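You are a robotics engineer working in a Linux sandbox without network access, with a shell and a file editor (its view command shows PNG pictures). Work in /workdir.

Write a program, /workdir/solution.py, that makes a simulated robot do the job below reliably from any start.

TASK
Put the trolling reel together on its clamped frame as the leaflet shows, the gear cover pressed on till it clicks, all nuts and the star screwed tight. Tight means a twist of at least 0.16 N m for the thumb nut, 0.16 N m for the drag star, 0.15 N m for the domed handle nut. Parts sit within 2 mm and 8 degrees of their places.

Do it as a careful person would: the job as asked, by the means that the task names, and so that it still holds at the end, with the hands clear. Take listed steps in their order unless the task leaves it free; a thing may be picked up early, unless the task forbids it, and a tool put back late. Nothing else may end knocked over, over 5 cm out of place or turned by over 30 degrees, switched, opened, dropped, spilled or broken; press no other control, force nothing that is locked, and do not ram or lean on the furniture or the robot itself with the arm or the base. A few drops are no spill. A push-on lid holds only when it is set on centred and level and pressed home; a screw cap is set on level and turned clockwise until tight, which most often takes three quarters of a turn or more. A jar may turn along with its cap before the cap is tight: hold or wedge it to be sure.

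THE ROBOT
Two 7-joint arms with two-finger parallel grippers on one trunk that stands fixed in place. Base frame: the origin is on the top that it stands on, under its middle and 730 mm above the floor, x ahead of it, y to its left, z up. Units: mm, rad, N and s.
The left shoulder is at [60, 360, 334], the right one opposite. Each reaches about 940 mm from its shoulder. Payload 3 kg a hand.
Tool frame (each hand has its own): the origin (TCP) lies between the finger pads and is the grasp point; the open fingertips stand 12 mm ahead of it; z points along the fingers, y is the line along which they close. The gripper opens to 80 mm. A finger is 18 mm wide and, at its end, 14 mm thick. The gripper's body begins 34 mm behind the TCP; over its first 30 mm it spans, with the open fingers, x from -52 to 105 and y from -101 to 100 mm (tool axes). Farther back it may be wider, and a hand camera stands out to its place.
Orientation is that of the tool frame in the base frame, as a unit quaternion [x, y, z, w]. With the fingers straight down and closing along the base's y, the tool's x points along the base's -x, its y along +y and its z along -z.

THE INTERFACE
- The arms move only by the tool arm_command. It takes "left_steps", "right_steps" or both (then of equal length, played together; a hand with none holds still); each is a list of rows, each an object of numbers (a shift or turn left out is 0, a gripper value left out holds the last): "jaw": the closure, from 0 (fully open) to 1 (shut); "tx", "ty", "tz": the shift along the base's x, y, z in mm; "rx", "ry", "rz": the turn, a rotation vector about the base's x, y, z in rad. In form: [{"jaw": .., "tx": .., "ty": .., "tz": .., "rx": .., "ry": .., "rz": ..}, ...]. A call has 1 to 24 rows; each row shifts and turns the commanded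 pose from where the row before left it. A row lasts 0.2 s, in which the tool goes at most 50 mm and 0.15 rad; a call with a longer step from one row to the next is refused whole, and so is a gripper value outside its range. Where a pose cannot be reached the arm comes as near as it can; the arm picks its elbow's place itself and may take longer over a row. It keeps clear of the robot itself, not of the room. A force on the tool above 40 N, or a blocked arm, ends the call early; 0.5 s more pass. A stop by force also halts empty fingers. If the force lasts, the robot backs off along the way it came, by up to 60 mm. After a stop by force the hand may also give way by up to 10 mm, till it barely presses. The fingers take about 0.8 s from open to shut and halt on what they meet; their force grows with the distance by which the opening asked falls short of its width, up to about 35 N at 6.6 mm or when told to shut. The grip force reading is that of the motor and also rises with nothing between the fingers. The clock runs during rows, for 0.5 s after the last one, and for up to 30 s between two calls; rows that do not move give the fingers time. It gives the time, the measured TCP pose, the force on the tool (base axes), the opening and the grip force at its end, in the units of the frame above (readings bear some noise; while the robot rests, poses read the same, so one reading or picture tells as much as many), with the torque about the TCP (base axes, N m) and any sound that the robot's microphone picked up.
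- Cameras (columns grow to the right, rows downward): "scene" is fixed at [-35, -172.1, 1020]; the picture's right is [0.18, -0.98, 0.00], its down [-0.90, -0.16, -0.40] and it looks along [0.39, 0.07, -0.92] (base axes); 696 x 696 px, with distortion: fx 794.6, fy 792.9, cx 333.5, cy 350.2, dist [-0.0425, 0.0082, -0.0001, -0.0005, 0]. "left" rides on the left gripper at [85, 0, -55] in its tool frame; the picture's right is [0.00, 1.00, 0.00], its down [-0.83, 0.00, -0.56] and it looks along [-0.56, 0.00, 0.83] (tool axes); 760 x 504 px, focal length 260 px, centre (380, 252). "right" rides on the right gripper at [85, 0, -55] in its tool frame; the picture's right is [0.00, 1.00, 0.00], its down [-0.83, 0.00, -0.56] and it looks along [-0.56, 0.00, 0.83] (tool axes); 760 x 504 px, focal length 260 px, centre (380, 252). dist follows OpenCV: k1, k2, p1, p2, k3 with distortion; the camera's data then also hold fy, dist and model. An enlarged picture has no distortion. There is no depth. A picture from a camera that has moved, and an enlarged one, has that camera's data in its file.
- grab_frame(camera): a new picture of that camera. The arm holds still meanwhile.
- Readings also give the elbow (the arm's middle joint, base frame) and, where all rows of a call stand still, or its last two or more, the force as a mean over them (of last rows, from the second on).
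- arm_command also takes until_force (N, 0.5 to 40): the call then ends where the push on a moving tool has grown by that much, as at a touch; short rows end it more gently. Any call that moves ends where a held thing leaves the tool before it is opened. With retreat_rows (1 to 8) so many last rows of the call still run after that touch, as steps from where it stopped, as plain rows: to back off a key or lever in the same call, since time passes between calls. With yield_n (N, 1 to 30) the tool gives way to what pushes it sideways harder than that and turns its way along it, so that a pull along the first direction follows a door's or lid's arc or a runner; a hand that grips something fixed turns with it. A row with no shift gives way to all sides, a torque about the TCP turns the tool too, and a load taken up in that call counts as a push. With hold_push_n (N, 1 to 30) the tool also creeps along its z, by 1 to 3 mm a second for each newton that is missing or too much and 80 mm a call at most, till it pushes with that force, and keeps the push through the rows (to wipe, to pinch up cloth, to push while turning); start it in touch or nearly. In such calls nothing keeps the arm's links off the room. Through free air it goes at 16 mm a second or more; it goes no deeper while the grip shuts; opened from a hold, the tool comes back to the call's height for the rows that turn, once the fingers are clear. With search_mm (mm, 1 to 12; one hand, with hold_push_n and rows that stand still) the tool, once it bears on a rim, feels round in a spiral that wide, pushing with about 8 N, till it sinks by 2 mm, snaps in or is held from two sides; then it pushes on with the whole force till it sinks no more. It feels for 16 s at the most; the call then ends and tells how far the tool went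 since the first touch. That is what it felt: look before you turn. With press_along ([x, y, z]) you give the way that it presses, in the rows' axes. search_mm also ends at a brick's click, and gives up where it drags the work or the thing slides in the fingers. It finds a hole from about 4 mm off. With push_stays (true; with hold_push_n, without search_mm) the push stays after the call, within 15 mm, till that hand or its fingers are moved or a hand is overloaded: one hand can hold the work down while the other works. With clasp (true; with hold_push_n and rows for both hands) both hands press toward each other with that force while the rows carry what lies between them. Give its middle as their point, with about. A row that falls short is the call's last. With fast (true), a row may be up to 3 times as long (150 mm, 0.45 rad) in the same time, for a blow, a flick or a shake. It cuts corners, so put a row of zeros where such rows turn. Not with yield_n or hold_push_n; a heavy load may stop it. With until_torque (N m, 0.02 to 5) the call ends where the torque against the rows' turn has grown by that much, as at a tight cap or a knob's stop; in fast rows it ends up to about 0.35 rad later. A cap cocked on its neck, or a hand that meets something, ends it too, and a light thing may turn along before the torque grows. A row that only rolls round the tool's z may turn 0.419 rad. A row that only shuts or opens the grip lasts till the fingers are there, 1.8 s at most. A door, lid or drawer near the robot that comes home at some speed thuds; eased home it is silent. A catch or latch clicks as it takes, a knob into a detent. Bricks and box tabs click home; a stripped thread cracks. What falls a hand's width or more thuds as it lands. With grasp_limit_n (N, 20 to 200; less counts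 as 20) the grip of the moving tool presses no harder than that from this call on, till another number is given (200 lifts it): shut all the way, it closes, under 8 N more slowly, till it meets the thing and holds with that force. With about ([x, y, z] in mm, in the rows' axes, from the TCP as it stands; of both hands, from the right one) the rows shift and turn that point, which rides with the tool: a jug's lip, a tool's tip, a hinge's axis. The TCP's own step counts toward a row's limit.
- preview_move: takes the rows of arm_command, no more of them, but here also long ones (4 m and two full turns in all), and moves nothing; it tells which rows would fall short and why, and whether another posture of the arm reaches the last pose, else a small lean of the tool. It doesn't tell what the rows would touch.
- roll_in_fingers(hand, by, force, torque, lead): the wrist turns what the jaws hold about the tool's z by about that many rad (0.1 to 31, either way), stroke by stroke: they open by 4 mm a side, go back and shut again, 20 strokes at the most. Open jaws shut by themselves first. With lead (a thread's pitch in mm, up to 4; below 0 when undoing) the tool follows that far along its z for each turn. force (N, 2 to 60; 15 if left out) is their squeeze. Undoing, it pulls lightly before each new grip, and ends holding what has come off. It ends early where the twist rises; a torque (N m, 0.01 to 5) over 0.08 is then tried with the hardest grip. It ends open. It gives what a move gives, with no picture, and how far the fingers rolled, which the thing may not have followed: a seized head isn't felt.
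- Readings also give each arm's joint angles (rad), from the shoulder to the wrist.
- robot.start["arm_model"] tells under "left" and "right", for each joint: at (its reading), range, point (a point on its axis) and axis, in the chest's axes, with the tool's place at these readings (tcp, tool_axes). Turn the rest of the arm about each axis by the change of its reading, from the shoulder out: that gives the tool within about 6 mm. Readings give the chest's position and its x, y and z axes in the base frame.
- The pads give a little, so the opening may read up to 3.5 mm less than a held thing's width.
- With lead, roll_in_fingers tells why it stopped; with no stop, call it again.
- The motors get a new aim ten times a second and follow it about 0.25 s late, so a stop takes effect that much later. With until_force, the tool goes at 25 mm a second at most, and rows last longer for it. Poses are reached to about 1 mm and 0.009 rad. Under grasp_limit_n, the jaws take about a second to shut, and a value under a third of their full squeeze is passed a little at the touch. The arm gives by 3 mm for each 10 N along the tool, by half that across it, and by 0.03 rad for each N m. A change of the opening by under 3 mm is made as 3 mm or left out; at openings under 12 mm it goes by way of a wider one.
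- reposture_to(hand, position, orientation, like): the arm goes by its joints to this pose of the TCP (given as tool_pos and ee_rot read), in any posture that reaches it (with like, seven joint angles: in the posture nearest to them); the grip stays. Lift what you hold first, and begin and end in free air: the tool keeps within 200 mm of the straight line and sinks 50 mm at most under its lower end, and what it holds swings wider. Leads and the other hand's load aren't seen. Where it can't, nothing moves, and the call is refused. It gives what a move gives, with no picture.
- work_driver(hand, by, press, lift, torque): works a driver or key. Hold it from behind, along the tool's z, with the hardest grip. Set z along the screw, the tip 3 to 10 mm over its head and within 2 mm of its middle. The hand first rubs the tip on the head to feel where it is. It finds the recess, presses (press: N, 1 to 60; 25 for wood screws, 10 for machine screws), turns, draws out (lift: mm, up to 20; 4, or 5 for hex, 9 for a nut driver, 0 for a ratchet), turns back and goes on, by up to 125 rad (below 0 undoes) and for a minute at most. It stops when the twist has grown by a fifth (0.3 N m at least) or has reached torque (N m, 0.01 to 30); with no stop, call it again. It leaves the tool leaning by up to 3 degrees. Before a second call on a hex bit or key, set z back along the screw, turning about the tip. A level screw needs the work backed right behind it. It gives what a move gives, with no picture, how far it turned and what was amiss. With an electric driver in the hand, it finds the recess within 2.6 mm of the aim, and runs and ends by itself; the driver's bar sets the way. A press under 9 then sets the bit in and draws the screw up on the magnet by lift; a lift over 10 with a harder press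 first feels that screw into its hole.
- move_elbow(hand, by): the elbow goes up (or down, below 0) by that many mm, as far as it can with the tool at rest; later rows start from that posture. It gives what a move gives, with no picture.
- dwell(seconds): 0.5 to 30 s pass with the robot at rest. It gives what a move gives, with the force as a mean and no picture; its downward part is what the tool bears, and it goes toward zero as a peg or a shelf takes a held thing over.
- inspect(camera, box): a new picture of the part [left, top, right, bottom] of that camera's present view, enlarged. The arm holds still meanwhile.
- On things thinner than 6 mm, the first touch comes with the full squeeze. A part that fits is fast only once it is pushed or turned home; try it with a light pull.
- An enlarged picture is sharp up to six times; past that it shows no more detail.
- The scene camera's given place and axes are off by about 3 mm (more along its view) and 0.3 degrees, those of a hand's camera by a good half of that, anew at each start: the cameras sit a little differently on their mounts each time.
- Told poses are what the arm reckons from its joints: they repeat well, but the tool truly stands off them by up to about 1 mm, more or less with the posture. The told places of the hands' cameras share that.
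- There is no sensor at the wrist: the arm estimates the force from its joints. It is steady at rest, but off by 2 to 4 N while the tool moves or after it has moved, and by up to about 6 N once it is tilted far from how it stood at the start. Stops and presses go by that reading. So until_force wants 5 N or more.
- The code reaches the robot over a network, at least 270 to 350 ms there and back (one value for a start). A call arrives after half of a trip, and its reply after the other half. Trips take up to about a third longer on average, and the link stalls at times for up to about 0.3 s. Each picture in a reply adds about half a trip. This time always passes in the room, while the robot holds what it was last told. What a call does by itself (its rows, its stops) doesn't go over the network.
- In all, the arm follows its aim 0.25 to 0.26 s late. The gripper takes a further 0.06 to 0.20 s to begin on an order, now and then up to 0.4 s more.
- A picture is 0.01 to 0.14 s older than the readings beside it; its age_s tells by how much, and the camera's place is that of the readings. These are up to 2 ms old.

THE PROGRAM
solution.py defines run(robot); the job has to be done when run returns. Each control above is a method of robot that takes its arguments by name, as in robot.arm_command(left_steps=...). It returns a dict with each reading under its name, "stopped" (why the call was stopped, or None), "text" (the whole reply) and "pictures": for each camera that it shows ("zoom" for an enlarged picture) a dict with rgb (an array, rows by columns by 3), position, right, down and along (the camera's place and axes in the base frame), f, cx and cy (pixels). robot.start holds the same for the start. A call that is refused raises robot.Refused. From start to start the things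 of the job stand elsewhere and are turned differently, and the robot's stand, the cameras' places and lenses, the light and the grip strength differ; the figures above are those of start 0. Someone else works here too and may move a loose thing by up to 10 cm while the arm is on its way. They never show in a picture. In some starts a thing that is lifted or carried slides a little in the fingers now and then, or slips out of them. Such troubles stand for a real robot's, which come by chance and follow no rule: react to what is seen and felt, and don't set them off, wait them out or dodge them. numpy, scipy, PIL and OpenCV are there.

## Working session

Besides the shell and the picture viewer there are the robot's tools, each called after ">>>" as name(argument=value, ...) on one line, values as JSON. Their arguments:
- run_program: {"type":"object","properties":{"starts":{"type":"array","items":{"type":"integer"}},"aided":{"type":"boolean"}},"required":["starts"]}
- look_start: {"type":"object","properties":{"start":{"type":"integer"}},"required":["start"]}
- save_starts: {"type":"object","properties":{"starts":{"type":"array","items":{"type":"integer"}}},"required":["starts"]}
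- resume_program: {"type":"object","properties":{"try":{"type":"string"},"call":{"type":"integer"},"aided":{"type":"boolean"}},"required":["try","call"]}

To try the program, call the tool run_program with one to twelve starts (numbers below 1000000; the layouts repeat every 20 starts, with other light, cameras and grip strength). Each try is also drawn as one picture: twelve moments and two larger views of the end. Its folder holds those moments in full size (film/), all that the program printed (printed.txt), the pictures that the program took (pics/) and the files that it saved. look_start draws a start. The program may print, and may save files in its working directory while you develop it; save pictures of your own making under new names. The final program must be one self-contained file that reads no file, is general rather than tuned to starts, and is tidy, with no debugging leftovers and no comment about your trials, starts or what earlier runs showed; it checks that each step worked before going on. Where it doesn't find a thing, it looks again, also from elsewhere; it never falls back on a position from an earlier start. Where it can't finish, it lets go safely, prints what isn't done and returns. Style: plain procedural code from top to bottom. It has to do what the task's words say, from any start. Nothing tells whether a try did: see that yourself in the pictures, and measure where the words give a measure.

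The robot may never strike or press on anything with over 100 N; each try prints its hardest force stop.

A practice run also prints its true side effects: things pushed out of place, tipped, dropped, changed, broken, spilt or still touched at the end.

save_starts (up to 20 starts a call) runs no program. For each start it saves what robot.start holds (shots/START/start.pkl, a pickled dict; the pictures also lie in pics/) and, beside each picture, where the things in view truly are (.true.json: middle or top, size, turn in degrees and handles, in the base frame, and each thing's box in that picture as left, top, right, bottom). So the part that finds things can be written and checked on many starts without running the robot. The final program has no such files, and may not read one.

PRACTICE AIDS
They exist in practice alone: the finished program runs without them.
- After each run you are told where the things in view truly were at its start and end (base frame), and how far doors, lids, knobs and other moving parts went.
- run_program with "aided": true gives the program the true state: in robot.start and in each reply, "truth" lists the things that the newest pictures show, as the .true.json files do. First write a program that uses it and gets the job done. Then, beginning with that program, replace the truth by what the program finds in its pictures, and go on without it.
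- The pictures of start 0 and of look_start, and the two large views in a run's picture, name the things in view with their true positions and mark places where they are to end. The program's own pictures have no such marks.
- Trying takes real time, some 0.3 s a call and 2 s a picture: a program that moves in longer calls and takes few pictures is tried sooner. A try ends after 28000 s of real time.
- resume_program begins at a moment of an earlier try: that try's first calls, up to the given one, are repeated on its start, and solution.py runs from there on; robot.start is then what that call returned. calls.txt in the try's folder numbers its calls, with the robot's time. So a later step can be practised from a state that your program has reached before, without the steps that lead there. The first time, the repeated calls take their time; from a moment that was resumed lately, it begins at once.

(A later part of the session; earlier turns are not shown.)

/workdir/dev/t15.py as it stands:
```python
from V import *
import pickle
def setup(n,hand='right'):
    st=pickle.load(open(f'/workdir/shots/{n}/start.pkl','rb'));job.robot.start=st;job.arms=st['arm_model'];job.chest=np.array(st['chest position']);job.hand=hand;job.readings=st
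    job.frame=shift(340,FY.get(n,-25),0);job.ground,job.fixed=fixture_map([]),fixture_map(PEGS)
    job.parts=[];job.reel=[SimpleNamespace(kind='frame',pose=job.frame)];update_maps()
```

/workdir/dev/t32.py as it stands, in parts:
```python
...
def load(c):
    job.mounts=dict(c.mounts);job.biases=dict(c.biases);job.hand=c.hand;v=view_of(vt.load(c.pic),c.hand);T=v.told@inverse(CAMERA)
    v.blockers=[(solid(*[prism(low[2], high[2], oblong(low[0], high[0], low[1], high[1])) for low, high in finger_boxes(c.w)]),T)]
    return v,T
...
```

```bash
cd /workdir/dev/src; cat g_job.py
```

```text
# ---------------------------------------------------------------------------------------------------- handling

def holds(width):
    return abs(reading("grip_width") + 1.1 - width) < 3 + width / 12


def check_hold():
    if not holds(job.held.width):
        raise Setback(f"the {job.held.part.kind} is not in the hand as it should be")


def unlist(part):
    job.parts, job.reel = [[other for other in parts if other is not part] for parts in (job.parts, job.reel)]


def take(part, way, views):
    """Grips the part, after a last look from right above it, and lifts it clear."""
    travel(way.over, way.opening)
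    last = picture(middle_of(part), SHAPES[part.kind].radius + 10)
    if refined(part.kind, part.pose, [last], [1.5, 1.5, 0.5, 0.01, 0.01, 0.03], (3, 1.5, 0.7))[1] < 0.3:
        raise Setback(f"the {part.kind} has moved")
    change = refined(part.kind, part.pose, [*views, last], [2, 2, 1, 0.003, 0.003, 0.03], (2, 1, 0.6))[0] @ inverse(part.pose)
    goal = change @ way.end @ way.grip
    settle(change @ way.over)
    for _ in range(2):
        if tool()[2, 3] > goal[2, 3] + 3:
            play(rows_between(tool(), shift(z=4) @ goal, 5) + rows_down(6 if way.rise else 4, 1), until_force=7)
    if tool()[2, 3] > goal[2, 3] + 3:
        raise Setback(f"the fingers met something on their way down to the {part.kind}")
    play([jaw_row(0)])
    off_x, _, off_z = (inverse(goal) @ tool())[:3, 3]
    if not holds(way.width) or play(rows_between(goal, change @ way.over, 8), until_force=20)["stopped"] and holds(way.width):
        play([jaw_row(way.opening)])
        raise Setback(f"the {part.kind} did not come with the hand")
    job.held = SimpleNamespace(part=part, grip=way.grip @ shift(x=off_x, z=off_z), width=way.width)
    unlist(part)
    update_maps()
    check_hold()


def has_slid():
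    """Looks at the part in the hand, corrects the grip and tells whether that has changed by much."""
    kind, hand, held = job.held.part.kind, tool(), inverse(job.held.grip)
    views = [picture(placed(hand @ held, SHAPES[kind].middle), SHAPES[kind].radius + 6)]
    snug = [refined(kind, hand @ shift(z / 4, y, z) @ held @ turn(z=yaw), views, [0.5, 0.7, 0.8, 0.015, 0.015, 0.015], (1.5, 0.8, 0.5), axes=hand[:3, :3])
            for y, z, yaw in grid((0, -1, 1), (0, -1.3, 1.3), (0, -0.05, 0.05) if kind == "cover" else [0])]
    slid = [refined(kind, hand @ shift(x, y, z) @ turn(y=pitch) @ held, views, [3, 1, 3, 0.08, 0.15, 0.08], (4, 2, 1, 0.5), axes=hand[:3, :3])
            for x, y, z, pitch in grid((-5, 0, 5), (-1, 1), (0, 5), (-0.5, -0.25, 0, 0.25, 0.5))]
    found = max(snug + [(pose, 0.8 * score) for pose, score in slid], key=lambda pair: pair[1])[0]
    job.held.grip = inverse(found) @ hand
    move, spin = difference(hand @ held, found)
    return norm(move) > 3 or norm(spin) > 0.1


def let_go():
    """Opens the fingers a little and draws them up and away. Gives the part, in the pose that it was left in."""
    part, opening = job.held.part, max(job.held.width, reading("grip_width")) + 7
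    part.pose, job.held = tool() @ inverse(job.held.grip), None
    play([jaw_row(opening)])
    play(rows_down(-22, 8))
    return part


def set_aside(spot, unsure=False):
    """Sets the held part down on a free spot."""
    travel(shift(z=35) @ spot @ job.held.grip)
    has_slid()
    settle(shift(z=15) @ spot @ job.held.grip)
    play(rows_down(20, 1.5), until_force=6)
    part = let_go()
    part.pose = at_rest(part.kind, part.pose)
    part.dropped = bool(unsure or part.pose[2, 2] < 0.7)
    job.dropped |= {part.kind} if part.dropped else set()
    job.parts.append(part)
    update_maps()


def let_down(goal):
    """Feels the held part down till the tool is at the goal, and tells whether it got there."""
    for _ in range(2):
        play(rows_down(tool()[2, 3] - goal[2, 3] + 1.5, 2), until_force=7)
        check_hold()
        if tool()[2, 3] > goal[2, 3] + 2.2:
            play(rows_down(0, 1) * 3, hold_push_n=10, search_mm=3, press_along=[0, 0, -1])
        move, spin = difference(goal, tool())
        if norm(move[:2]) > 6 or norm(spin[:2]) > 0.09:
            break
        if move[2] < 2.2:
            return True
    return False


def add_to_reel(part, step, seat):
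    unlist(part)
    step.part, part.pose = part, seat
    job.reel.append(part)
    update_maps()


def put_on(step):
    """Carries the held part to its seat, lets it down on to it and lets go."""
    job.clicked = False
    for _ in range(5):
        ways = reel_puts(step, job.held.grip, job.held.width)
        if not ways:
            break
        seat = ways[0].seat
        travel(shift(z=step.depth + 10) @ seat @ job.held.grip)
        check_hold()
        if has_slid():
            continue
        settle(shift(z=step.depth + 3) @ seat @ job.held.grip)
        if let_down(shift(z=ways[0].short) @ seat @ job.held.grip):
            return add_to_reel(let_go(), step, seat)
        checked(play(rows_down(tool()[2, 3] - (seat @ job.held.grip)[2, 3] - step.depth - 10, 8)))
    raise Setback(f"the {step.kind} does not go on")


def fetch(part, aside=False):
    """Takes the part with the hand that suits it best, to the reel or else to a free spot. Tells whether there was a way."""
    step = min([step for step in job.steps if step.kind == part.kind], key=lambda step: bool(step.part))
    way = plan_for(part, step, aside)
    for _ in range(3):
        use(way.hand if way else nearest_hand(middle_of(part)))
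        views = examine(part)
        way = plan_for(part, step, aside)
        if not way:
            break
        if way.hand == job.hand:
            take(part, way, views)
            if way.spot is None:
                put_on(step)
            else:
                set_aside(way.spot)
            return True
    return False


def make_room(part):
    """Moves away the nearest neighbour of a part that the hand cannot get at."""
    job.hard_places.append(middle_of(part))
    neighbours = sorted(job.parts, key=lambda other: norm(middle_of(other) - middle_of(part)))[1:]
    if not any(fetch(other, True) for other in neighbours if norm(middle_of(other) - middle_of(part)) < 170):
        job.stale = True
        raise Setback(f"the hand cannot get at the {part.kind}")


def lose(part):
    """Notes that a part has to be looked for anew, round the place where it was last."""
    unlist(part)
    job.lost.append((part.kind, middle_of(part)))
    job.dropped.add(part.kind)


def recover():
    """Gets the hand free after a setback. What it still holds is set down, on a free spot if one can be got to."""
    call("dwell", seconds=1)
    update_maps()
    for spot in free_spots(job.held.part.kind, tool()[:3, 3])[:8] if job.held else ():
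        if job.held and reading("grip_width") > 3:
            kind, grip = job.held.part.kind, job.held.grip
            tips = [tipping(np.arctan2(grip[2, 0], -grip[2, 2]) / DEG, rest) for rest in (0, 90, 180)]
            ways = [way for tip in tips if tip is not None for way in aside_puts(kind, spot, grip, job.held.width, tip)]
            if ways:
                attempt(set_aside, ways[0].seat, True)
    if job.held:
        if reading("grip_width") > 3:
            play(rows_down(tool()[2, 3], 4), until_force=6)
        lose(let_go())
    else:
        play([jaw_row(reading("grip_width") + 8)] * int(reading("grip_force") > 8) + rows_down(-25, 8))


def attempt(action, *given):
    """Tries an action once and tells whether it worked. The pose that the hand was after is shunned if it did not."""
    try:
        action(*given)
        return True
    except Setback as reason:
        print(f"Setback: {reason}.")
        job.failures.append((job.hand, job.aim))
        return False


def persist(action, *given, tries=16):
    """Tries an action again and again, and tells whether it worked in the end."""
    for _ in range(tries):
        if attempt(action, *given):
            return True
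        attempt(recover)
    return False


# ---------------------------------------------------------------------------------------------------- fastening

def askew(pose, step):
    """How far the step's part is turned from its seat, where that matters."""
    return 0 if step.kind in ROUND else abs(wrapped(yaw_of(pose) - yaw_of(step.seat), np.pi))


def give_up_seat(step, reason):
    lose(step.part)
    step.part = None
    raise Setback(f"the {step.kind} {reason}")


def check_seat(step):
    """Makes sure by sight that the step's part is on its seat. Of a threaded part, it notes how far down and round it is."""
    way_down, views = step.thread[1] if step.thread else 0, []
    for _ in range(2):
        views = two_looks(middle_of(step.part), SHAPES[step.kind].radius + 10, 40 * DEG, views)
        pose, score = seen_on_reel(step, views, np.arange(-way_down, step.depth, 1.5 if step.thread else 3))
        if score > 0.5 and -way_down - 2.3 < pose[2, 3] - step.seat[2, 3] < 2.3 and askew(pose, step) < 6 * DEG:
            step.part.pose = pose if step.thread else step.part.pose
            return
    give_up_seat(step, "is not on its seat")


def click_home(step):
    """Presses the cover down with the fingertips on both sides of the sleeve, harder each time, till it clicks."""
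    poses = np.array([step.seat @ shift(z=66) @ downward(yaw * DEG) for yaw in YAWS])
    for force, pace in ((22, 1), (32, 1), (40, 1), (40, 3)):
        if not job.clicked:
            use(nearest_hand(step.seat[:3, 3]))
            settle(shift(z=-24) @ poses[travel_to_best(poses, np.zeros(len(poses)), 25)])
            play(rows_down(27, pace), until_force=force)
            checked(play(rows_down(-30, 8)))
    if not job.clicked:
        give_up_seat(step, "does not click")


def screw(step, stroke, opening):
    """Turns the step's part clockwise, stroke by stroke, and tells whether it was felt to be tight.

    The last strokes are short rolls that feel the twist, which a pitched hand cannot make. On a tight nut the pads
    slip, but not on the star, so that is rolled from a turn earlier.
    """
    part, (lead, way_down) = step.part, step.thread
    home = step.seat[2, 3] - way_down
    left = 2 * np.pi * np.clip(part.pose[2, 3] - home, 0, way_down) / lead
    travel(shift(z=20) @ screw_grip(step, part.pose[2, 3], stroke.yaw, stroke.pitch), opening)
    if passable_share([screw_grip(step, home, stroke.yaw - share, stroke.pitch) for share in np.linspace(0, stroke.sweep, 12)]) < 1:
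        raise Setback(f"the arm cannot get round the {step.kind}")
    checked(play(rows_down(20, 4), until_force=10))
    tight = False
    while not tight and left > -5 * np.pi:
        plain = stroke.sweep if stroke.pitch else (left + (-2 if step.kind == "star" else 0.8) * np.pi) // SIXTH * SIXTH
        sweep = min(stroke.sweep, max(plain, SIXTH))
        shares = np.linspace(0, sweep, 1 + int(np.ceil(sweep / (0.145 if stroke.pitch else 0.4))))
        heights = home + (left - shares).clip(0) * lead / 2 / np.pi
        poses = [screw_grip(step, height, stroke.yaw - share, stroke.pitch) for height, share in zip(heights, shares)]
        rows = [rows_between(*pair, twist=1)[0] for pair in zip(poses, poses[1:])]
        if plain > 0:
            stop = play(rows_between(tool(), poses[0]) + [jaw_row(0)] + rows, until_torque=0.5)["stopped"]
            if not opening - 22 < reading("grip_width") < opening - 4 or "force" in (stop or ""):
                raise Setback(f"the fingers do not get round with the {step.kind}")
            tight = bool(stop) and step.kind == "star"
        else:
            checked(play(rows_between(tool(), poses[0])))
            reply = call("roll_in_fingers", hand=job.hand, by=sweep, force=60, torque=TWIST, lead=lead)
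            tight = "rose to the torque" in reply["text"]
        done = np.argmin([row_count(tool(), other) for other in poses])
        left -= max(shares[done], sweep / 2)
        part.pose[2, 3] = heights[done]
        back = [{key: -value for key, value in row.items()} for row in rows[:done]][::-1]
        checked(play([jaw_row(opening)] + ([] if tight else back)))
    checked(play(rows_down(-20, 8)))
    return tight


def tighten(step):
    """Screws the step's part down till it is tight and seen to be home. One that was home and is turned on is tight too."""
    opening, nearly_home = 62 if step.kind == "star" else 29, step.seat[2, 3] - step.thread[1] + 1.6
    for _ in range(4):
        update_maps(without=step.part)
        ways = by_hands(strokes, step, opening)
        update_maps()
        if not ways:
            break
        use(ways[0].hand)
        was_home = step.part.pose[2, 3] < nearly_home
        tight = screw(step, ways[0], opening) or was_home
        check_seat(step)
        if tight and step.part.pose[2, 3] < nearly_home:
            return update_maps()
    raise Setback(f"the {step.kind} does not get tight")


# ---------------------------------------------------------------------------------------------------- the job

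def get_ready():
    """Finds the frame, learns from it how both cameras sit, and lists the parts."""
    set_frame(find_frame())
    job.unseen = 105
    update_maps()
    first = nearest_hand(job.frame[:3, 3])
    use(HANDS[1 - HANDS.index(first)])
    other = calibrate()[0]
    use(first)
    pose, views = calibrate()
    job.biases[other_hand()] += (pose - other)[:3, 3]
    set_frame(pose)
    job.reel = [SimpleNamespace(kind="frame", pose=pose)]
    survey(views)


def catch_up():
    """Looks for lost parts, and over the whole workplace if the list of parts is still not right."""
    while job.lost:
        job.stale = not hunt(*job.lost.pop()) or job.stale
    if job.stale:
        survey()
        for kind in job.dropped:
            if any(step.kind == kind and not step.part for step in job.steps):
                hunt(kind, job.frame[:3, 3])


def on_seat(part, step):
    here, there = body(part), placed(step.seat, SHAPES[step.kind].skin)
    return np.abs([here.min(0) - there.min(0), here.max(0) - there.max(0)]).max() < 3 and askew(part.pose, step) < 4 * DEG


def bring(step):
    """Gets a part for the step on to its seat, by way of free spots if need be."""
    for _ in range(6):
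        catch_up()
        parts = sorted([part for part in job.parts if part.kind == step.kind], key=lambda part: -part.score * (1 + part.dropped))
        seated = [part for part in parts if on_seat(part, step)]  # a part that slipped out over its seat may have slid on
        if not parts:
            job.stale = True
            job.dropped.add(step.kind)
            raise Setback(f"the {step.kind} was not found")
        if seated:
            add_to_reel(seated[0], step, step.seat.copy())
        elif not any(fetch(part) for part in parts):
            make_room(parts[0])
        if step.part:
            return
    raise Setback(f"the {step.kind} does not come to lie well")


def clear_the_way():
    """Moves away the parts that the growing reel would shut in."""
    catch_up()
    for part in list(job.parts):
        if norm(middle_of(part) - job.frame[:3, 3]) < 220 and shut_in(part):
            fetch(part, True)


def do_step(step):
    """Does what is left of one step of the leaflet."""
    if not step.part:
        bring(step)
    check_seat(step)
    if step.kind == "cover":
        click_home(step)
    if step.thread:
        tighten(step)


def run(robot):
    vars(job).update(robot=robot, readings=robot.start, arms=robot.start["arm_model"], chest=np.array(robot.start["chest position"]),
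                     mounts={hand: np.eye(4) for hand in HANDS}, biases={hand: np.zeros(3) for hand in HANDS},
                     hand=HANDS[0], held=None, aim=np.eye(4), frame=np.eye(4), parts=[], reel=[], clicked=False,
                     failures=[], barred=[], mistakes=[], hard_places=[], lost=[], dropped=set(), surveys=0, stale=False)
    ready = persist(get_ready)
    job.steps = leaflet_steps()
    left = list(job.steps)
    while ready and left:
        if left[0].kind == "head plate":
            persist(clear_the_way, tries=4)
        if not persist(do_step, left[0]):
            break
        left.pop(0)
    persist(park, tries=4)
    print("Not done: " + ", ".join(step.kind for step in left) if left else "The reel is put together.")
```

```bash
cd /workdir; ls runs | tail -30; ls runs/031* | head -30; cat dev/L.sh; cat dev/t41.py dev/t42.py dev/t43.py; cat dev/x_probe.py
```

```text
022_start57
023_start44
024_start27
025_start44
026_start6
027_start6
028_start60
028_start61
028_start63
028_start65
028_start66
028_start68
028_start69
028_start70
028_start71
028_start76
029_start6
030_start6
031_start82
031_start84
031_start86
031_start87
031_start90
031_start92
031_start93
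031_start94
031_start95
031_start97
031_start98
031_start99
runs/031_start82:
calls.txt
film
film.png
log.txt
o001_ex.jpg
o002_held.jpg
o003_seen.jpg
o004_ex.jpg
o005_held.jpg
o006_seen.jpg
o007_ex.jpg
o008_held.jpg
o009_seen.jpg
o010_ex.jpg
o011_held.jpg
o012_seen.jpg
o013_ex.jpg
o014_held.jpg
o015_seen.jpg
o016_ex.jpg
o017_held.jpg
o018_seen.jpg
o019_seen.jpg
o020_ex.jpg
o021_held.jpg
o022_seen.jpg
o023_seen.jpg
o024_ex.jpg
o025_held.jpg
#!/bin/bash
# L.sh RUN [from] [to] : log without motion lines; previews are counted
awk -v a=${2:-0} -v b=${3:-99999} '$1>=a && $1<=b' /workdir/runs/$1/log.txt | grep -v '^[0-9]*    \.' | awk '/PREVIEW/{n++;next}{if(n){printf "(%d prev) ",n;n=0};print}' | sed -e 's/   */ /g' -e 's/\[ /[/g' -e 's/ cpu[0-9.]*$//' -e "s/{'[^}]*}//" | cut -c1-${W:-200}
from t34 import *
state('031_start93',4,'right');job.barred=[]
at((400,-300,300),0,0,80);job.readings['left_joint angles']=job.robot.start['left_joint angles']
for p in job.parts:
    if norm(middle_of(p)-job.frame[:3,3])<220: print(p.kind,middle_of(p),shut_in(p))
p=[p for p in job.parts if p.kind=='pinion'][0]
job.barred=[('left',shift(201.5,-285.3,41.2)@downward(-7*DEG,20*DEG))]
print(shut_in(p));w=plan_for(p,job.steps[9],True);print(w.hand,w.yaw,w.pitch,w.cost,w.over[:3,3],yaw_of(w.over)/DEG)
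update_maps(without=p)
for w in by_hands(picks,grips_on(p))[:12]: print(w.hand,w.pitch,'%.0f %.1f'%(yaw_of(w.over)/DEG,w.cost))
from t34 import *
def table(p,op=None):
    update_maps(without=p);_,place,tips=GRIPS[p.kind][0]
    yaws=np.arange(0,360,5)*DEG;w=2*SHAPES[p.kind].radius
    for job.hand in HANDS:
        for pitch in (0,10,-10,20,-20,30,-30,38,-38,45,-45,52,-52,58):
            poses=np.array([[shift(*p.pose[:3,3])@shift(z=r)@grip_pose(place,tips,y,pitch*DEG) for r in (0,12,24)] for y in yaws]).reshape(-1,4,4)
            j,reached=postures(poses);arm=arm_clear(poses,j).reshape(-1,3).all(1);g=clearance(poses,j,(16,23)).reshape(-1,3).min(1);reached=reached.reshape(-1,3).all(1)
            hand=(headroom(job.maps[1],poses,HAND_POINTS)>1).reshape(-1,3).all(1)
            print(job.hand[0],'%4d'%pitch,''.join('.' if not r else 'h' if not h else 'a' if not a else 'f124'[int(np.log2(x))+1 if x else 0] if x<8 else 'X' for r,a,h,x in zip(reached,arm,hand,g)))
if __name__=='__main__':
    state('031_start93',4,'right');job.barred=[]
    at((400,-300,300),0,0,80);job.readings['left_joint angles']=job.robot.start['left_joint angles']
    p=[p for p in job.parts if p.kind=='pinion'][0]
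    table(p)
    print([(q.kind,middle_of(q)[:2].round()) for q in job.parts])
from t42 import *
state('031_start93',0,'right');job.barred=[]
at((400,-300,300),0,0,80);job.readings['left_joint angles']=job.robot.start['left_joint angles']
p=[p for p in job.parts if p.kind=='pinion'][0];p.pose=shift(199.3,-285,0)
table(p)
job.parts=[p]
table(p)


def run(robot):
    import re
    vars(job).update(robot=robot, readings=robot.start, arms=robot.start["arm_model"], chest=np.array(robot.start["chest position"]),
                     mounts={hand: np.eye(4) for hand in HANDS}, biases={hand: np.zeros(3) for hand in HANDS},
                     hand=HANDS[0], held=None, aim=np.eye(4), frame=shift(340,-425), parts=[], reel=[], clicked=False,
                     failures=[], mistakes=[], hard_places=[], lost=[], dropped=set(), surveys=0, stale=False)
    job.unseen=120;set_frame(job.frame)
    out=open('probe.txt','w',buffering=1)
    def pv(P):
        P=[tool(),*P];rows=[rows_between(*p,4000,4)[0] for p in zip(P,P[1:])]
        t=_call("preview_move",**{job.hand+"_steps":rows})["text"]
        if 'fall short' not in t: return '  ok '
        m=re.search(r'short by ([\d.]+) mm and ([\d.]+)',t)
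        why='A' if 'other arm' in t else 'B' if 'body' in t else 'S' if 'itself' in t else 'R'
        seen.add(re.sub(r'[\d.]+','',t.partition('(row')[2])[:200])
        return f"{why}{float(m[1]):3.0f}{'+' if 'another posture' in t else '-'}"
    seen=set()
    job.hand='left';park();job.hand='right'
    travel(shift(420,-360,220)@downward(-1))
    print('RIGHT vertical; columns r',file=out)
    for z in (20,60,115,180):
        for yaw in (0,-60,-120,-180,60):
            print('z',z,'yaw',yaw,*[pv([shift(420,-360,z)@downward((yaw-57)/2*DEG),shift(400,-360,z)@downward(yaw*DEG),shift(60+(r+340)/2,-360,z)@downward(yaw*DEG),shift(60+r,-360,z)@downward(yaw*DEG)]) for r in (300,270,240,210,180,150,130)],file=out)
    print('RIGHT pitched yaw 0, z 50',file=out)
    for pitch in (15,30,45,60):
        print('pitch',pitch,*[pv([shift(420,-360,50)@downward(-.5),shift(400,-360,50)@downward(0,pitch*DEG),shift(60+r,-360,50)@downward(0,pitch*DEG)]) for r in (240,210,180,150,130,115)],file=out)
    foot=shoulder('right')[:2]
    for bearing,far,high in ((115,600,350),(85,400,400),(150,600,350)):
        job.hand='right';travel(shift(*foot,high)@turn(z=-bearing*DEG)@shift(x=far)@downward(0))
        job.hand='left';travel(shift(340,-150,200)@downward(0))
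        print('LEFT, right parked',bearing,far,job.readings['right_joint angles'],'columns x at y=-374 | (289,-425)',file=out)
        for z in (50,120):
            for yaw,pitch in ((0,0),(0,20),(0,40),(45,0),(45,30),(90,0),(90,30),(-90,-30),(180,0),(-135,0)):
                T=downward(yaw*DEG,pitch*DEG);mid=[shift(340,-200,160)@downward(yaw*DEG/2,0)]
                print('z',z,'yaw',yaw,'p',pitch,*[pv(mid+[shift(x+40,y+40,z+20)@T,shift(x,y,z)@T]) for x,y in ((280,-374),(240,-374),(196,-374),(289,-425),(207,-442))],file=out)
        park()
    print(*seen,sep='\n',file=out)
```

```bash
cd /workdir/dev/src; cat f_look.py; cat ../zdev.py
```

```text
# ---------------------------------------------------------------------------------------------------- looking

ON_TABLE = (1e-3, 1e-5, 1e-5)  # the spread of height and lean for what stands flat on the table
SMALL = ("thumb nut", "pinion", "sleeve", "domed nut")  # these may be mistaken for each other from afar


def picture(point, radius):
    """An enlarged picture of the point's surroundings from the working hand."""
    lens = job.robot.start["pictures"][job.hand]
    size, local = np.array(lens["rgb"].shape[1::-1]), placed(inverse(tool() @ CAMERA), point)
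    half = np.clip(lens["f"] * radius * norm(local) / local[2] ** 2 / size[1], 1 / 12, 1 / 2) * size
    middle = (lens["f"] * local[:2] / local[2] + [lens["cx"], lens["cy"]]).clip(half, size - half)
    reply = call("inspect", camera=job.hand, box=np.r_[middle - half, middle + half].astype(int).tolist())
    view = view_of(reply["pictures"]["zoom"], job.hand)
    fingers = [prism(low[2], high[2], oblong(low[0], high[0], low[1], high[1])) for low, high in finger_boxes(reading("grip_width"))]
    view.blockers = [(solid(*fingers), tool())]
    return view


def look(point, radius, distance, slant=0.0, unlike=()):
    """Takes the hand's camera to a clear place, about that far from the point and at that slant, and takes a picture.

    Unlike lists views whose lines of sight are to be avoided.
    """
    poses, costs = [], []
    for yaw, pitch, ray, farther in product(YAWS[::2], (0, 15, 30, 45, -15), (5, 20, 35), (1, 1.4)):
        pose = downward(yaw * DEG, pitch * DEG)
        way = pose[:3, :3] @ [np.sin(ray * DEG), 0, -np.cos(ray * DEG)]
        poses.append(shift(*(point + farther * distance * way - pose[:3, :3] @ CAMERA[:3, 3])) @ pose)
        cut_off = max(np.arctan(radius / distance / farther) - (ray + 10) * DEG, 0)
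        costs.append(abs(np.arccos(way[2].clip(0, 1)) - slant) * 6 + abs(pitch) / 45 + ray / 70 + 4 * (farther - 1) + 6 * cut_off)
    poses = np.array(poses)
    eyes = (poses @ CAMERA)[:, :3, 3]
    costs += 5 * ~in_sight(point, eyes, job.maps[2])
    for view in unlike:
        costs += 15 * (0.55 - norm(unit(eyes - point) - unit(eye_of(view)[:3, 3] - point))).clip(0)
    travel_to_best(poses, costs, 80)
    return picture(point, radius)


def two_looks(point, radius, slant, unlike=()):
    first = look(point, radius, 110 + 0.75 * radius, slant, unlike)
    return [first, look(point, radius, 110 + 0.75 * radius, 40 * DEG, [first, *unlike])]


def find_frame():
    """Finds the frame roughly by its square base, from high above."""
    job.fixed = robot_map()
    job.unseen = LEAFLET_TOP + 15
    update_maps()
    for hand in HANDS[::-1]:
        job.hand = hand
        park()
    for hand, places in (("right", (-400, -100)), ("left", (400, 100)), ("right", (-550, -250, 50))):
        use(hand)
        views = [look(np.array([340.0, y, 0]), 300, 500 - 40 * (len(job.failures) % 3)) for y in places]
        job.ground = job.heights = np.zeros(MAP_SHAPE, np.float32)
        found = candidates(["stand"], views, np.array([100, min(places) - 250]), np.array([600, max(places) + 250]), count=5)
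        poses = [shift(*part.pose[:2, 3]) @ turn(z=wrapped(yaw_of(part.pose), np.pi / 2)) for part in found]
        poses = [fit(SHAPES["stand"], pose, views, [8, 8, *ON_TABLE, 0.1], (10, 5, 2.5)) for pose in poses]
        scores = [agreement(SHAPES["stand"], pose, views, 1.3) for pose in poses]
        if max(scores, default=0) > 0.5:
            return poses[np.argmax(scores)]
    raise Setback("the frame was not found")


def calibrate():
    """Looks at the frame from all sides, to learn how the working hand's camera sits. Gives the frame's pose and the views."""
    side, foot, views = 1 if job.hand == "right" else -1, shoulder(job.hand) * [1, 1, 0], []
    away = job.frame[:3, 3] - foot
    for height, yaw in ((240, 0), (240, 150), (140, 150), (140, 60), (140, -30)):
        choices = grid(np.arange(-140, 141, 20), (0, 30, 60), (0, 20, -20, 40, -40))
        poses = [shift(*(foot + away + out * unit(away) + [ahead, 0, height]))
                 @ downward(np.arctan2(away[1], away[0]) + side * (yaw + more) * DEG) for out, ahead, more in choices]
        travel_to_best(np.array(poses), np.abs(choices) @ [0.05, 0.05, 0.1], 80)
        views.append(picture(placed(job.frame, [0, 0, 60]), 75))
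    fits = []
    for offset in sorted(grid(*[(0, 3, -3)] * 3), key=norm):
        job.mounts[job.hand] = shift(*offset)
        pose = fit(SHAPES["frame"], job.frame, views, [10, 10, *ON_TABLE, 0.05], (12, 6))
        for reaches in ((6, 4), (4, 3, 1.5), (1.5, 0.8, 0.6)):
            pose = fit(SHAPES["frame"], pose, views, [5, 5, *ON_TABLE, 0.05], reaches, mount=True)
        fits.append((agreement(SHAPES["frame"], pose, views, 0.5), pose, job.mounts[job.hand]))
        if fits[-1][0] > 0.82:
            break
    score, pose, job.mounts[job.hand] = max(fits, key=lambda tried: tried[0])
    if score < 0.55:
        raise Setback("the frame does not look as it should")
    return pose, views


def set_frame(pose):
    job.frame = pose
    job.ground, job.fixed = fixture_map([]), fixture_map(PEGS)
    update_maps()


def survey(views=()):
    """Looks over the whole workplace, each time from other places, and lists the loose parts anew."""
    use(nearest_hand(job.frame[:3, 3]))
    job.surveys += 1
    aside = 40 * (job.surveys > 1) * np.array([np.cos(2.4 * job.surveys), np.sin(2.4 * job.surveys), 0])
    views = list(views)
    for row, x in enumerate((-230, -40, 150)):
        views += [look(placed(job.frame, [x, y, 0]) + aside, 170, 330) for y in (-250, 0, 250)[::(-1) ** row]]
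    kinds = [kind for kind in GRIPS if sum(part.kind == kind for part in job.reel) < COUNTS.get(kind, 1)]
    job.parts, job.unseen, job.stale = [], 0, False
    update_maps()
    found = candidates(kinds, views, job.frame[:2, 3] - [330, 380], job.frame[:2, 3] + [290, 340], 0, 5, job.dropped)
    job.parts = chosen([part for part in doubted(found) if part.score > 0.1], job.reel)[len(job.reel):]
    update_maps()


def doubts(part):
    """How often a part of this kind was looked for in vain at this place."""
    return sum(part.kind == kind and norm(middle_of(part) - place) < 15 for kind, place in job.mistakes)


def doubted(found):
    for part in found:
        part.score /= 2 ** doubts(part)
    return found


def hunt(kind, point):
    """Looks round the point for a part that may lie any way and on top of anything, and lists it. Tells whether it was there."""
    use(nearest_hand(job.frame[:3, 3]) if norm(point - shoulder(job.hand)) > 700 else job.hand)
    update_maps()
    point = np.r_[point[:2], job.heights[cells(point)]]
    views = [look(point, 110, 210)]
    for _ in range(2):
        views.append(look(point, 110, 210, 30 * DEG, views))
    highest = min(widened(job.heights, 60)[cells(point)], 160)
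    found = [part for base in range(0, int(highest) + 5, 32) for part in candidates([kind], views, point[:2] - 100, point[:2] + 100, base, 3, [kind])]
    found = [part for part in doubted(found) if part.score > 0.25]
    if found:
        alike = [part for part in job.parts if part.kind == kind] + [max(found, key=lambda part: part.score)]
        wanted = sum(step.kind == kind and not step.part for step in job.steps)
        job.parts = [part for part in job.parts if part.kind != kind] + sorted(alike, key=lambda part: -part.score)[:wanted]
        update_maps()
    return bool(found)


def examine(part):
    """Looks at a loose part from close by and corrects its pose. Gives the views."""
    views = two_looks(middle_of(part), SHAPES[part.kind].radius + 15, 0)
    update_maps(without=part)
    found = pinned_down(part.kind, views, part, 20)
    rivals = [pinned_down(kind, views, part, 8) for kind in SMALL if part.kind in SMALL and kind != part.kind]
    least = 0.42 if doubts(part) > 1 else 0.5
    if not found or found.score < max([least] + [rival.score - 0.05 for rival in rivals if rival]):
        job.mistakes.append((part.kind, middle_of(part)))
        job.stale = True
        raise Setback(f"the {part.kind} is not where it was seen")
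    part.pose = shift(z=min(sunk(body(found)), 2.5)) @ found.pose
    update_maps()
    return views


def seen_on_reel(step, views, rises):
    """The pose of the step's part that fits the views best, about one of the rises over its seat, and how well it fits."""
    others = [(SHAPES[part.kind], part.pose) for part in job.reel if part is not step.part]
    pose, yaws = step.part.pose, np.arange(0, 60, 12) * DEG if step.kind == "star" else [0]
    seeds = [pose] + [shift(z=step.seat[2, 3] + rise - pose[2, 3]) @ pose @ turn(z=yaw) for rise, yaw in product(rises, yaws)]
    fits = [refined(step.kind, seed, views, [0.5, 0.5, 1.5, 0.01, 0.01, 0.1], (2, 1, 0.6), others) for seed in seeds]
    return max(fits, key=lambda pair: pair[1] * (1.15 if abs(pair[0][2, 3] - pose[2, 3]) < 1 else 1))


# ======== dev logging
import time as _t
_log=open('log.txt','w',buffering=1);_T0=_t.time();np.set_printoptions(precision=1,suppress=True,linewidth=200)
def note(*a): print('%.0f'%job.readings.get('clock',0),*a,file=_log)
def _ps(p): return f"{p[:3,3]} y{np.arctan2(-p[0,1],p[1,1])/DEG:.1f} t{np.arccos(min(1,abs(p[2,2])))/DEG:.1f}"
_call=call
_calls=[0];_truth={}
def call(name,**g):
    _calls[0]+=1
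    try: r=_call(name,**g)
    except Setback as e: note('  REFUSED',name,g.get('position'),str(e)[:230]);raise
    try:
        for t in r.get('truth') or []: _truth[(t['name'],*np.round(np.array(t['centre'])/60).astype(int))]=t
    except Exception as e: note('truth?',e,str(r.get('truth'))[:200])
    if name=='preview_move' and 'fall short' in r['text']: note('  PREVIEW',job.hand[0],_ps(job.aim),r['text'][:200].replace('\n',' '))
    if name=='roll_in_fingers': note('   . roll',_ps(tool()),'w',reading('grip_width'),r['stopped'],r.get('fingers rolled'),r.get('strokes'))
    if name in('arm_command','move_elbow'):
        ex=' | '.join(l[:150] for l in r['text'].split('\n') if not l.startswith(('clock','left_','right_','chest','left j','right j','stops so far')))
        opt=' '.join(f'{k[:9]}={v}' for k,v in g.items() if k in('until_force','until_torque','hold_push_n','search_mm'))
        note('   .',job.hand[0],name[:3],opt,_ps(tool()),'F',reading('ft_force'),'Tz%.2f'%reading('torque')[2],'w',reading('grip_width'),'q3 %.2f q7 %.2f'%tuple(reading('joint angles')[[2,6]]),ex.replace('hand out of reach, approached as far as the arm can','OOR').replace('the force on the tool changed by as much as was asked','UF').replace('the commanded pose','~'))
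    return r
_n=[0]
def _ov(view,shape,pose,others=(),size=330):
    into=inverse(eye_of(view))@pose
    u=pixels(view,placed(into,shape.skin));c=(u.min(0)+u.max(0))/2;h=np.ptp(u,axis=0).max()/2*1.3+15
    s=size/2/h;M=np.array([[s,0,size/2-s*c[0]],[0,s,size/2-s*c[1]]])
    im=cv2.warpAffine(view.levels[0][...,::-1],M,(size,size),flags=cv2.INTER_LINEAR)
    im=(255*(im/255.)**.7).astype(np.uint8)
    for p in pixels(view,placed(into,edges_in(view,shape,pose,others)[:,0])): cv2.circle(im,tuple(np.rint((M@[*p,1])*8).astype(int)),8,(0,255,0),-1,cv2.LINE_AA,3)
    return im
_last=[]
_refined=refined
def refined(kind,pose,views,spread,reaches,others=(),axes=np.eye(3)):
    r=_refined(kind,pose,views,spread,reaches,others,axes);_last.append((kind,r[0],r[1],views,others));return r
def _save(tag,kind,pose,views,others=()):
    _n[0]+=1;im=np.hstack([_ov(v,SHAPES[kind],pose,others) for v in views[:3]]);cv2.putText(im,f'{_n[0]} {tag} {kind}',(2,14),0,.5,(255,255,0),1)
    cv2.imwrite(f'o{_n[0]:03d}_{tag}.jpg',im);return f'o{_n[0]}'
def _tr(f): return ' '.join(f"{t['name']}{t['centre']}y{t.get('yaw')}t{t.get('tilt')};" for t in _truth.values() if f(t))
def _wrap(name,after=None):
    f=globals()[name]
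    def g(*a,**k):
        if name in('survey','check_seat','hunt'): _truth.clear()
        _last.clear();t=_t.process_time();pre=job.held.grip.copy() if job.held else None
        try: r=f(*a,**k)
        except Setback as e:
            if _last and name in('examine','take'):
                b=max([l for l in _last if l[0]==_last[0][0]],key=lambda l:l[2]);note('  best',b[0],_ps(b[1]),'%.2f'%b[2],_save('fail',b[0],b[1],b[3],b[4]))
            raise
        if after: note(name,after(r,a,pre),'cpu%.1f'%(_t.process_time()-t))
        _last.clear();return r
    g.__name__=name;globals()[name]=g
def _ex(r,a,pre):
    p=a[0];sc={}
    for l in _last: sc[l[0]]=max(sc.get(l[0],0),round(float(l[2]),2))
    return f"{p.kind}{'*'*p.dropped} {_ps(p.pose)} up{p.pose[2,2]:.1f} {sc} {_save('ex',p.kind,p.pose,r)} "+_tr(lambda t:t.get('tilt',0)>5 and norm(np.array(t['centre'])-middle_of(p))<12)
def _sl(r,a,pre):
    k=job.held.part.kind;d=pre@inverse(job.held.grip);d=inverse(job.held.grip)@inverse(inverse(pre));b=max(_last[-60:],key=lambda l:l[2])
    e=difference(inverse(pre),inverse(job.held.grip));eb=difference(tool()@inverse(pre),b[1]);R=tool()[:3,:3].T
    return f"{k} {r} d{e[0]} r{e[1]/DEG} tight{max(l[2] for l in _last[:-60]):.2f} loose{b[2]:.2f} d{R@eb[0]} r{R@eb[1]/DEG} {_save('held',k,tool()@inverse(job.held.grip),_last[0][3])}"
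def _seen(r,a,pre):
    b=[l for l in _last if l[1] is r[0]][0];o=[l[2] for l in _last if abs(l[1][2,3]-b[1][2,3])>1.5]
    return f"{a[0].kind} off{b[1][:3,3]-a[0].seat[:3,3]} {_ps(b[1])} s{b[2]:.2f} next{max(o+[0]):.2f} {_save('seen',b[0],b[1],b[3],b[4])} "+_tr(lambda t:norm(np.array(t['centre'])-placed(b[1],SHAPES[b[0]].middle))<5)
_wrap('examine',_ex);_wrap('has_slid',_sl);_wrap('seen_on_reel',_seen)
_wrap('take',lambda r,a,p:f"{a[0].kind} hover{_last[0][2]:.2f} all{_last[1][2]:.2f} d{_last[1][1][:3,3]-a[0].pose[:3,3]} w{reading('grip_width')}/{a[1].width:.1f}")
_wrap('plan_for',lambda r,a,p:f"{a[0].kind} "+(f"{r.hand} yaw{r.yaw} pitch{r.pitch} open{r.opening} cost{r.cost:.1f} spot{None if r.spot is None else r.spot[:3,3]}" if r else 'NONE'))
_wrap('find_frame',lambda r,a,p:_ps(r)+str([round(float(l[2]),2) for l in _last]))
_wrap('calibrate',lambda r,a,p:f"{job.hand} {_ps(r[0])} mount{job.mounts[job.hand][:3,3]} s{agreement(SHAPES['frame'],r[0],r[1],.5):.2f}")
_wrap('survey',lambda r,a,p:' '.join(f"{q.kind.split()[0]}({middle_of(q)[0]:.0f},{middle_of(q)[1]:.0f}){q.score:.2f}" for q in job.parts)+'\n%.0f   TRUTH '%job.readings['clock']+_tr(lambda t:t.get('tilt',0)>5))
_wrap('screw',lambda r,a,p:f"{a[0].kind} {job.hand} pitch{a[1].pitch/DEG:.0f} sweep{a[1].sweep/DEG:.0f} tight={r}")
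_wrap('hunt',lambda r,a,p:f"{a[0]} at{a[1]} {r} "+' '.join(f"{middle_of(q)}up{q.pose[2,2]:.1f} {q.score:.2f}" for q in job.parts if q.kind==a[0])+' TRUTH '+_tr(lambda t:a[0].split()[-1] in t['name']))
_wrap('do_step',lambda r,a,p:f"DONE {a[0].kind} real{_t.time()-_T0:.0f}")
_att=attempt
def attempt(action,*g):
    def f(*a):
        try: return action(*a)
        except Setback as e: note('SETBACK',action.__name__,'/'.join(x.name for x in __import__('traceback').extract_tb(e.__traceback__) if x.name not in('g','f','checked'))[-70:],':',str(e)[:150]);raise
    return _att(f,*g)
_wrap('check_seat');_wrap('recover',lambda r,a,p:f"lost{job.lost}");_wrap('make_room',lambda r,a,p:a[0].kind);_wrap('set_aside',lambda r,a,p:f"{job.parts[-1].kind} {_ps(job.parts[-1].pose)}")
# stress: drop parts on purpose now and then, and leave out the screwing
_rs=np.random.RandomState(0);_STRESS={}
_take=take
def take(part,way,views):
    _take(part,way,views)
    if _rs.rand()<_STRESS.get('drop',0)/2: play(rows_down(-_rs.uniform(5,50),48));_drop()
def _drop():
    note('DROP ON PURPOSE',job.held.part.kind,tool()[:3,3]);play([jaw_row(reading('grip_width')+12),{}]);play(rows_down(-10,10)+[jaw_row(0)]);raise Setback('dropped on purpose')
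_travel=travel
def travel(goal,opening=None):
    if job.held and _STRESS and _rs.rand()<_STRESS.get('drop',0)/2:
        s=tool();load=placed(inverse(job.held.grip),thinned(SHAPES[job.held.part.kind].skin,3));P=route(s,goal,reading('grip_width'),load);k=_rs.randint(1,len(P)+1)
        checked(play([row for pair in zip([s]+P[:k],P[:k]) for row in rows_between(*pair)]));_drop()
    return _travel(goal,opening)
_tighten=tighten
def tighten(step):
    if _STRESS.get('quick') and step.kind!='star': return
    return _tighten(step)

import pickle as _pk
_KEEP=('hand','frame','parts','reel','failures','barred','mistakes','surveys','stale','mounts','biases','arms','chest','hard_places','lost','dropped')
_steps=[]
_ls=leaflet_steps
def leaflet_steps():
    if not _steps: _steps.extend(_ls())
    return _steps
_persist=persist
_skip=[0]
def persist(action,*g,**k):
    nm='ready' if action is get_ready else 'step' if action is do_step else 'other'
    if _skip[0] and nm=='ready':
        import glob;d=min((_pk.load(open(f,'rb')) for f in glob.glob('/workdir/dev/resume/*.pkl')),key=lambda d:abs(d['readings']['clock']-job.robot.start['clock']))
        note('RESUME',d['n'],d['readings']['clock'],job.robot.start['clock']);vars(job).update(d['job']);_steps.extend(d['steps'][:d['n']]+_ls()[d['n']:]);_skip[0]=d['n'];_calls[0]=d['calls']
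        real=job.robot;job.robot=type('P',(),{'start':d['start'],'__getattr__':lambda s,k:getattr(real,k)})()
        job.readings=real.start if 'left_tool_pos' in real.start else d['readings'];job.unseen=0;set_frame(job.frame);return True
    if nm=='step':
        n=[s is g[0] for s in _steps].index(True)
        if n<_skip[0]: return True
        st={'pictures':{k:{**v,'rgb':np.zeros((*v['rgb'].shape[:2],0))} for k,v in job.robot.start['pictures'].items()}}
        _pk.dump(dict(job={k:getattr(job,k) for k in _KEEP},steps=_steps,n=n,calls=_calls[0],start=st,readings={k:v for k,v in job.readings.items() if k!='pictures'}),open(f'state{n:02d}_{_calls[0]}.pkl','wb'))
        note('== STEP',n,g[0].kind,'call',_calls[0])
    elif action is clear_the_way and _skip[0]>=4: return True
    return _persist(action,*g,**k)
_run=run
def run(robot):
    if robot.start.get('clock',1)>0:
        _skip[0]=1;robot.start.setdefault('arm_model',None);robot.start.setdefault('chest position',[0,0,0])
    _rs.seed(int(np.sum(robot.start['pictures']['left']['rgb'][::9,::9],dtype=np.int64))%99991 if 'left' in robot.start.get('pictures',{}) else 0)
    try: _run(robot)
    finally:
        import resource;note('END real%.0f cpu%.0f mem%d'%(_t.time()-_T0,_t.process_time(),resource.getrusage(0).ru_maxrss//1024))
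```

```bash
cd /workdir; W=260 dev/L.sh 031_start93 0 900 | head -60; ls runs | grep -E "start(13|33|53|73)$"; cat dev/t34.py
```

```text
26 find_frame [340.2 -226. -0. ] y-0.0 t0.0[0.5, 0.31, 0.24, 0.22, 0.21]
72 calibrate left [339.6 -225.9 -0. ] y0.1 t0.0 mount[1.6 1.8 1.3] s0.89
114 calibrate right [339.4 -226.7 -0. ] y0.0 t0.0 mount[0.3 0.9 -1.1] s0.93
158 survey cover(333,-352)0.92 handle(187,-484)0.81 head(444,-395)0.71 spool(223,-395)0.73 star(330,-462)0.76 sleeve(413,-550)0.88 pillar(414,-37)0.71 steel(267,-90)0.78 foot(139,-43)0.66 thumb(501,24)0.78 pillar(414,-102)0.65 thumb(558,-1)0.76 thumb(482,-164)
158 TRUTH reel handle[187.0, -483.0, 22.0]y-173.0t7;
158 == STEP 0 foot call 83
158 plan_for foot left yaw270 pitch0 open26 cost4.4 spotNone
213 examine foot [135.5 -47.3 0.2] y-132.4 t0.3 up1.0  o1
213 plan_for foot left yaw270 pitch0 open26 cost3.7 spotNone
238 take foot hover0.87 all0.83 d[-0.2 -0. 0.3] w11.1/11.6
245 has_slid foot False d[-0.7 0.6 0.1] r[-0.3 0.2 0.4] tight0.90 loose0.90 d[-0.8 0.7 0.3] r[-0.3 0.3 0.4] o2
271 seen_on_reel foot off[0.8 0.1 1. ] [289.2 -226.6 31. ] y0.4 t0.6 s0.84 next0.45 o3 reel foot[284.0, -225.0, 58.0]y-90.0t0;
271 do_step DONE foot real492
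271 == STEP 1 pillar call 122
271 plan_for pillar left yaw15 pitch0 open26 cost2.8 spotNone
290 examine pillar [414.5 -36.5 8. ] y-5.7 t0.1 up1.0  o4
290 plan_for pillar left yaw30 pitch0 open26 cost2.6 spotNone
312 take pillar hover0.92 all0.90 d[0.1 0. -0. ] w10.7/12.0
317 has_slid pillar False d[-0.4 0.2 -0.1] r[-0.4 -0.8 0. ] tight0.95 loose0.95 d[-0.4 0.2 -0.1] r[-0.4 -0.8 0.1] o5
344 seen_on_reel pillar off[-0.2 -0.4 0.2] [348. -176.9 30.2] y-30.0 t0.4 s0.94 next0.60 o6 reel pillar[348.0, -175.0, 58.0]y-113.0t0;
344 do_step DONE pillar real661
344 == STEP 2 pillar call 157
344 plan_for pillar left yaw285 pitch0 open26 cost2.8 spotNone
362 examine pillar [414.4 -101.8 8. ] y5.3 t0.0 up1.0  o7
362 plan_for pillar left yaw345 pitch0 open26 cost2.7 spotNone
381 take pillar hover0.92 all0.89 d[0.1 0.1 0. ] w11.2/12.0
385 has_slid pillar False d[0.2 -0.4 0. ] r[-0.4 -0.4 0.1] tight0.93 loose0.92 d[0.4 -0.4 -0.3] r[-0.5 -0.7 1.6] o8
409 seen_on_reel pillar off[0.3 -0.3 -0.2] [348.5 -277.3 29.8] y-16.4 t0.2 s0.95 next0.64 o9 reel pillar[349.0, -276.0, 58.0]y-110.0t0;
409 do_step DONE pillar real792
409 == STEP 3 spool call 189
409 plan_for spool left yaw195 pitch-38 open24 cost12.8 spotNone
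421 examine spool [222.7 -395. 9.2] y-3.8 t0.2 up1.0  o10
421 plan_for spool left yaw30 pitch38 open24 cost11.5 spotNone
444 take spool hover0.84 all0.78 d[-0.1 -0.1 -0.2] w9.7/9.9
452 has_slid spool False d[-1.1 -0.4 -0.7] r[-0.1 -0.7 -0.1] tight0.91 loose0.89 d[-1.2 -0.8 -0.1] r[0.2 -0.4 0.1] o11
481 seen_on_reel spool off[-0.2 -0.2 1.1] [339.3 -226.9 22.1] y-15.1 t0.2 s0.82 next0.55 o12 wound reel spool[340.0, -225.0, 67.0]y66.0t0;
481 do_step DONE spool real909
481 plan_for pinion left yaw60 pitch30 open30 cost19.6 spot[219.3 -46.7 8. ]
527 examine pinion [199.3 -285.1 0.4] y8.0 t0.0 up1.0  o13
527 plan_for pinion left yaw345 pitch20 open30 cost12.8 spot[219.3 -46.7 8. ]
(1 prev) 527 SETBACK clear_the_way clear_the_way/fetch/take/take/travel/travel/route/passable_share : the hand cannot reach its goal
545 recover lost[]
545 == STEP 4 head plate call 236
545 plan_for head plate right yaw45 pitch0 open24 cost4.1 spotNone
602 examine head plate [444.3 -394.4 9.7] y0.0 t0.0 up1.0  o14
602 plan_for head plate right yaw0 pitch0 open24 cost3.1 spotNone
625 take head plate hover0.81 all0.79 d[0. -0. 0.1] w9.6/10.0
631 has_slid head plate False d[0.7 -0.9 1.1] r[-0.1 0.3 0.5] tight0.79 loose0.80 d[0.7 -0.9 1.1] r[-0. 0.4 0.6] o15
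655 seen_on_reel head plate off[0.5 0. 0.9] [339.9 -226.7 86.9] y0.1 t0.2 s0.70 next0.65 o16 reel head plate[340.0, -225.0, 121.0]y-90.0t0;
655 do_step DONE head plate real1452
655 == STEP 5 thumb nut call 273
655 plan_for thumb nut left yaw270 pitch0 open36 cost4.7 spotNone
688 examine thumb nut [501.5 24.2 0.3] y-1.3 t0.0 up1.0  o17
688 plan_for thumb nut left yaw75 pitch0 open36 cost2.9 spotNone
712 take thumb nut hover0.82 all0.78 d[-0.1 -0.1 -0.1] w20.7/21.4
719 has_slid thumb nut False d[0.2 0.1 -0.6] r[-0.3 0.2 0.1] tight0.86 loose0.89 d[0.4 0.6 -0.8] r[-2.6 1.2 2.1] o18
736 seen_on_reel thumb nut off[-0.5 0.1 0.7] [287.9 -226.6 99.7] y-30.9 t0.1 s0.78 next0.36 o19 thumb nut[289.0, -225.0, 106.0]y89.0t0;
876 screw thumb nut left pitch0 sweep110 tight=True
884 seen_on_reel thumb nut off[-0.5 0.2 -4.3] [287.9 -226.5 94.7] y-33.0 t0.3 s0.79 next0.29 o20 thumb nut[289.0, -225.0, 101.0]y89.0t0;
884 do_step DONE thumb nut real1786
016_start13
from t15 import *
import V
from scipy.spatial.transform import Rotation
def state(run,n,hand):
    s=int(run.split('start')[1]);setup(s%20,hand)
    d=pickle.load(open(sorted(glob.glob(f'/workdir/runs/{run}/state{n:02d}_*.pkl'))[0],'rb'));vars(job).update(d['job']);job.steps=d['steps'];job.hand=hand;job.unseen=0;job.held=None;set_frame(job.frame);job.failures=[]
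def at(p,yaw,pitch,w):
    T=shift(*p)@downward(yaw*DEG,pitch*DEG);j,r=postures(T)
    job.readings={job.hand+'_tool_pos':T[:3,3]-job.biases[job.hand],job.hand+'_ee_rot':Rotation.from_matrix(T[:3,:3]).as_quat(),job.hand+'_joint angles':j[0],job.hand+'_grip_width':w};print('nominal',j.round(2),r,graded(T[None],w)[1]);return T

def rt(S,G,op,load=None):
    t=time.time()
    try: P=route(S,G,op,load);print('  ok',len(P),P[0][:3,3],P[-1][:3,3],'minz',min(p[2,3] for p in P),'%.1fs'%(time.time()-t))
    except Setback as e: print('  FAIL',e,'%.1fs'%(time.time()-t))
route.__globals__['passable_share']=lambda p:1
if __name__=='__main__':
    state('028_start68',5,'left');T=at((235.6,-265,48.1),-29.8,45,80)
    for y in (30,105,210): rt(T,shift(114,-195,40)@downward(y*DEG,(10 if y<200 else -10)*DEG),36)
    state('028_start61',15,'right');T=at((160.1,-45.1,52.5),-61.3,-10,15);job.parts=[p for p in job.parts if p.kind!='handle'];update_maps()
    rt(T,shift(370,-25,180)@downward(90*DEG,-10*DEG),15);rt(T,shift(370,-25,180)@downward(-90*DEG,-10*DEG),15)
```

```bash
cd /workdir; ls shots | head -50; python3 - <<'E'
import json,glob
for s in (13,33,53,73,93):
    for f in glob.glob(f'/workdir/shots/{s}/pics/*scene.true.json'):
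        d=json.load(open(f))
        th=d if isinstance(d,list) else d.get('things',d)
        print(s,[(t['name'],t.get('centre')) for t in th if 'pinion' in t['name'] or 'frame' in t['name']])
E
```

```text
0
1
10
11
12
13
14
15
16
17
18
19
2
3
4
5
6
7
8
9
13 [('small pinion', [200.0, -283.0, 7.0])]
```

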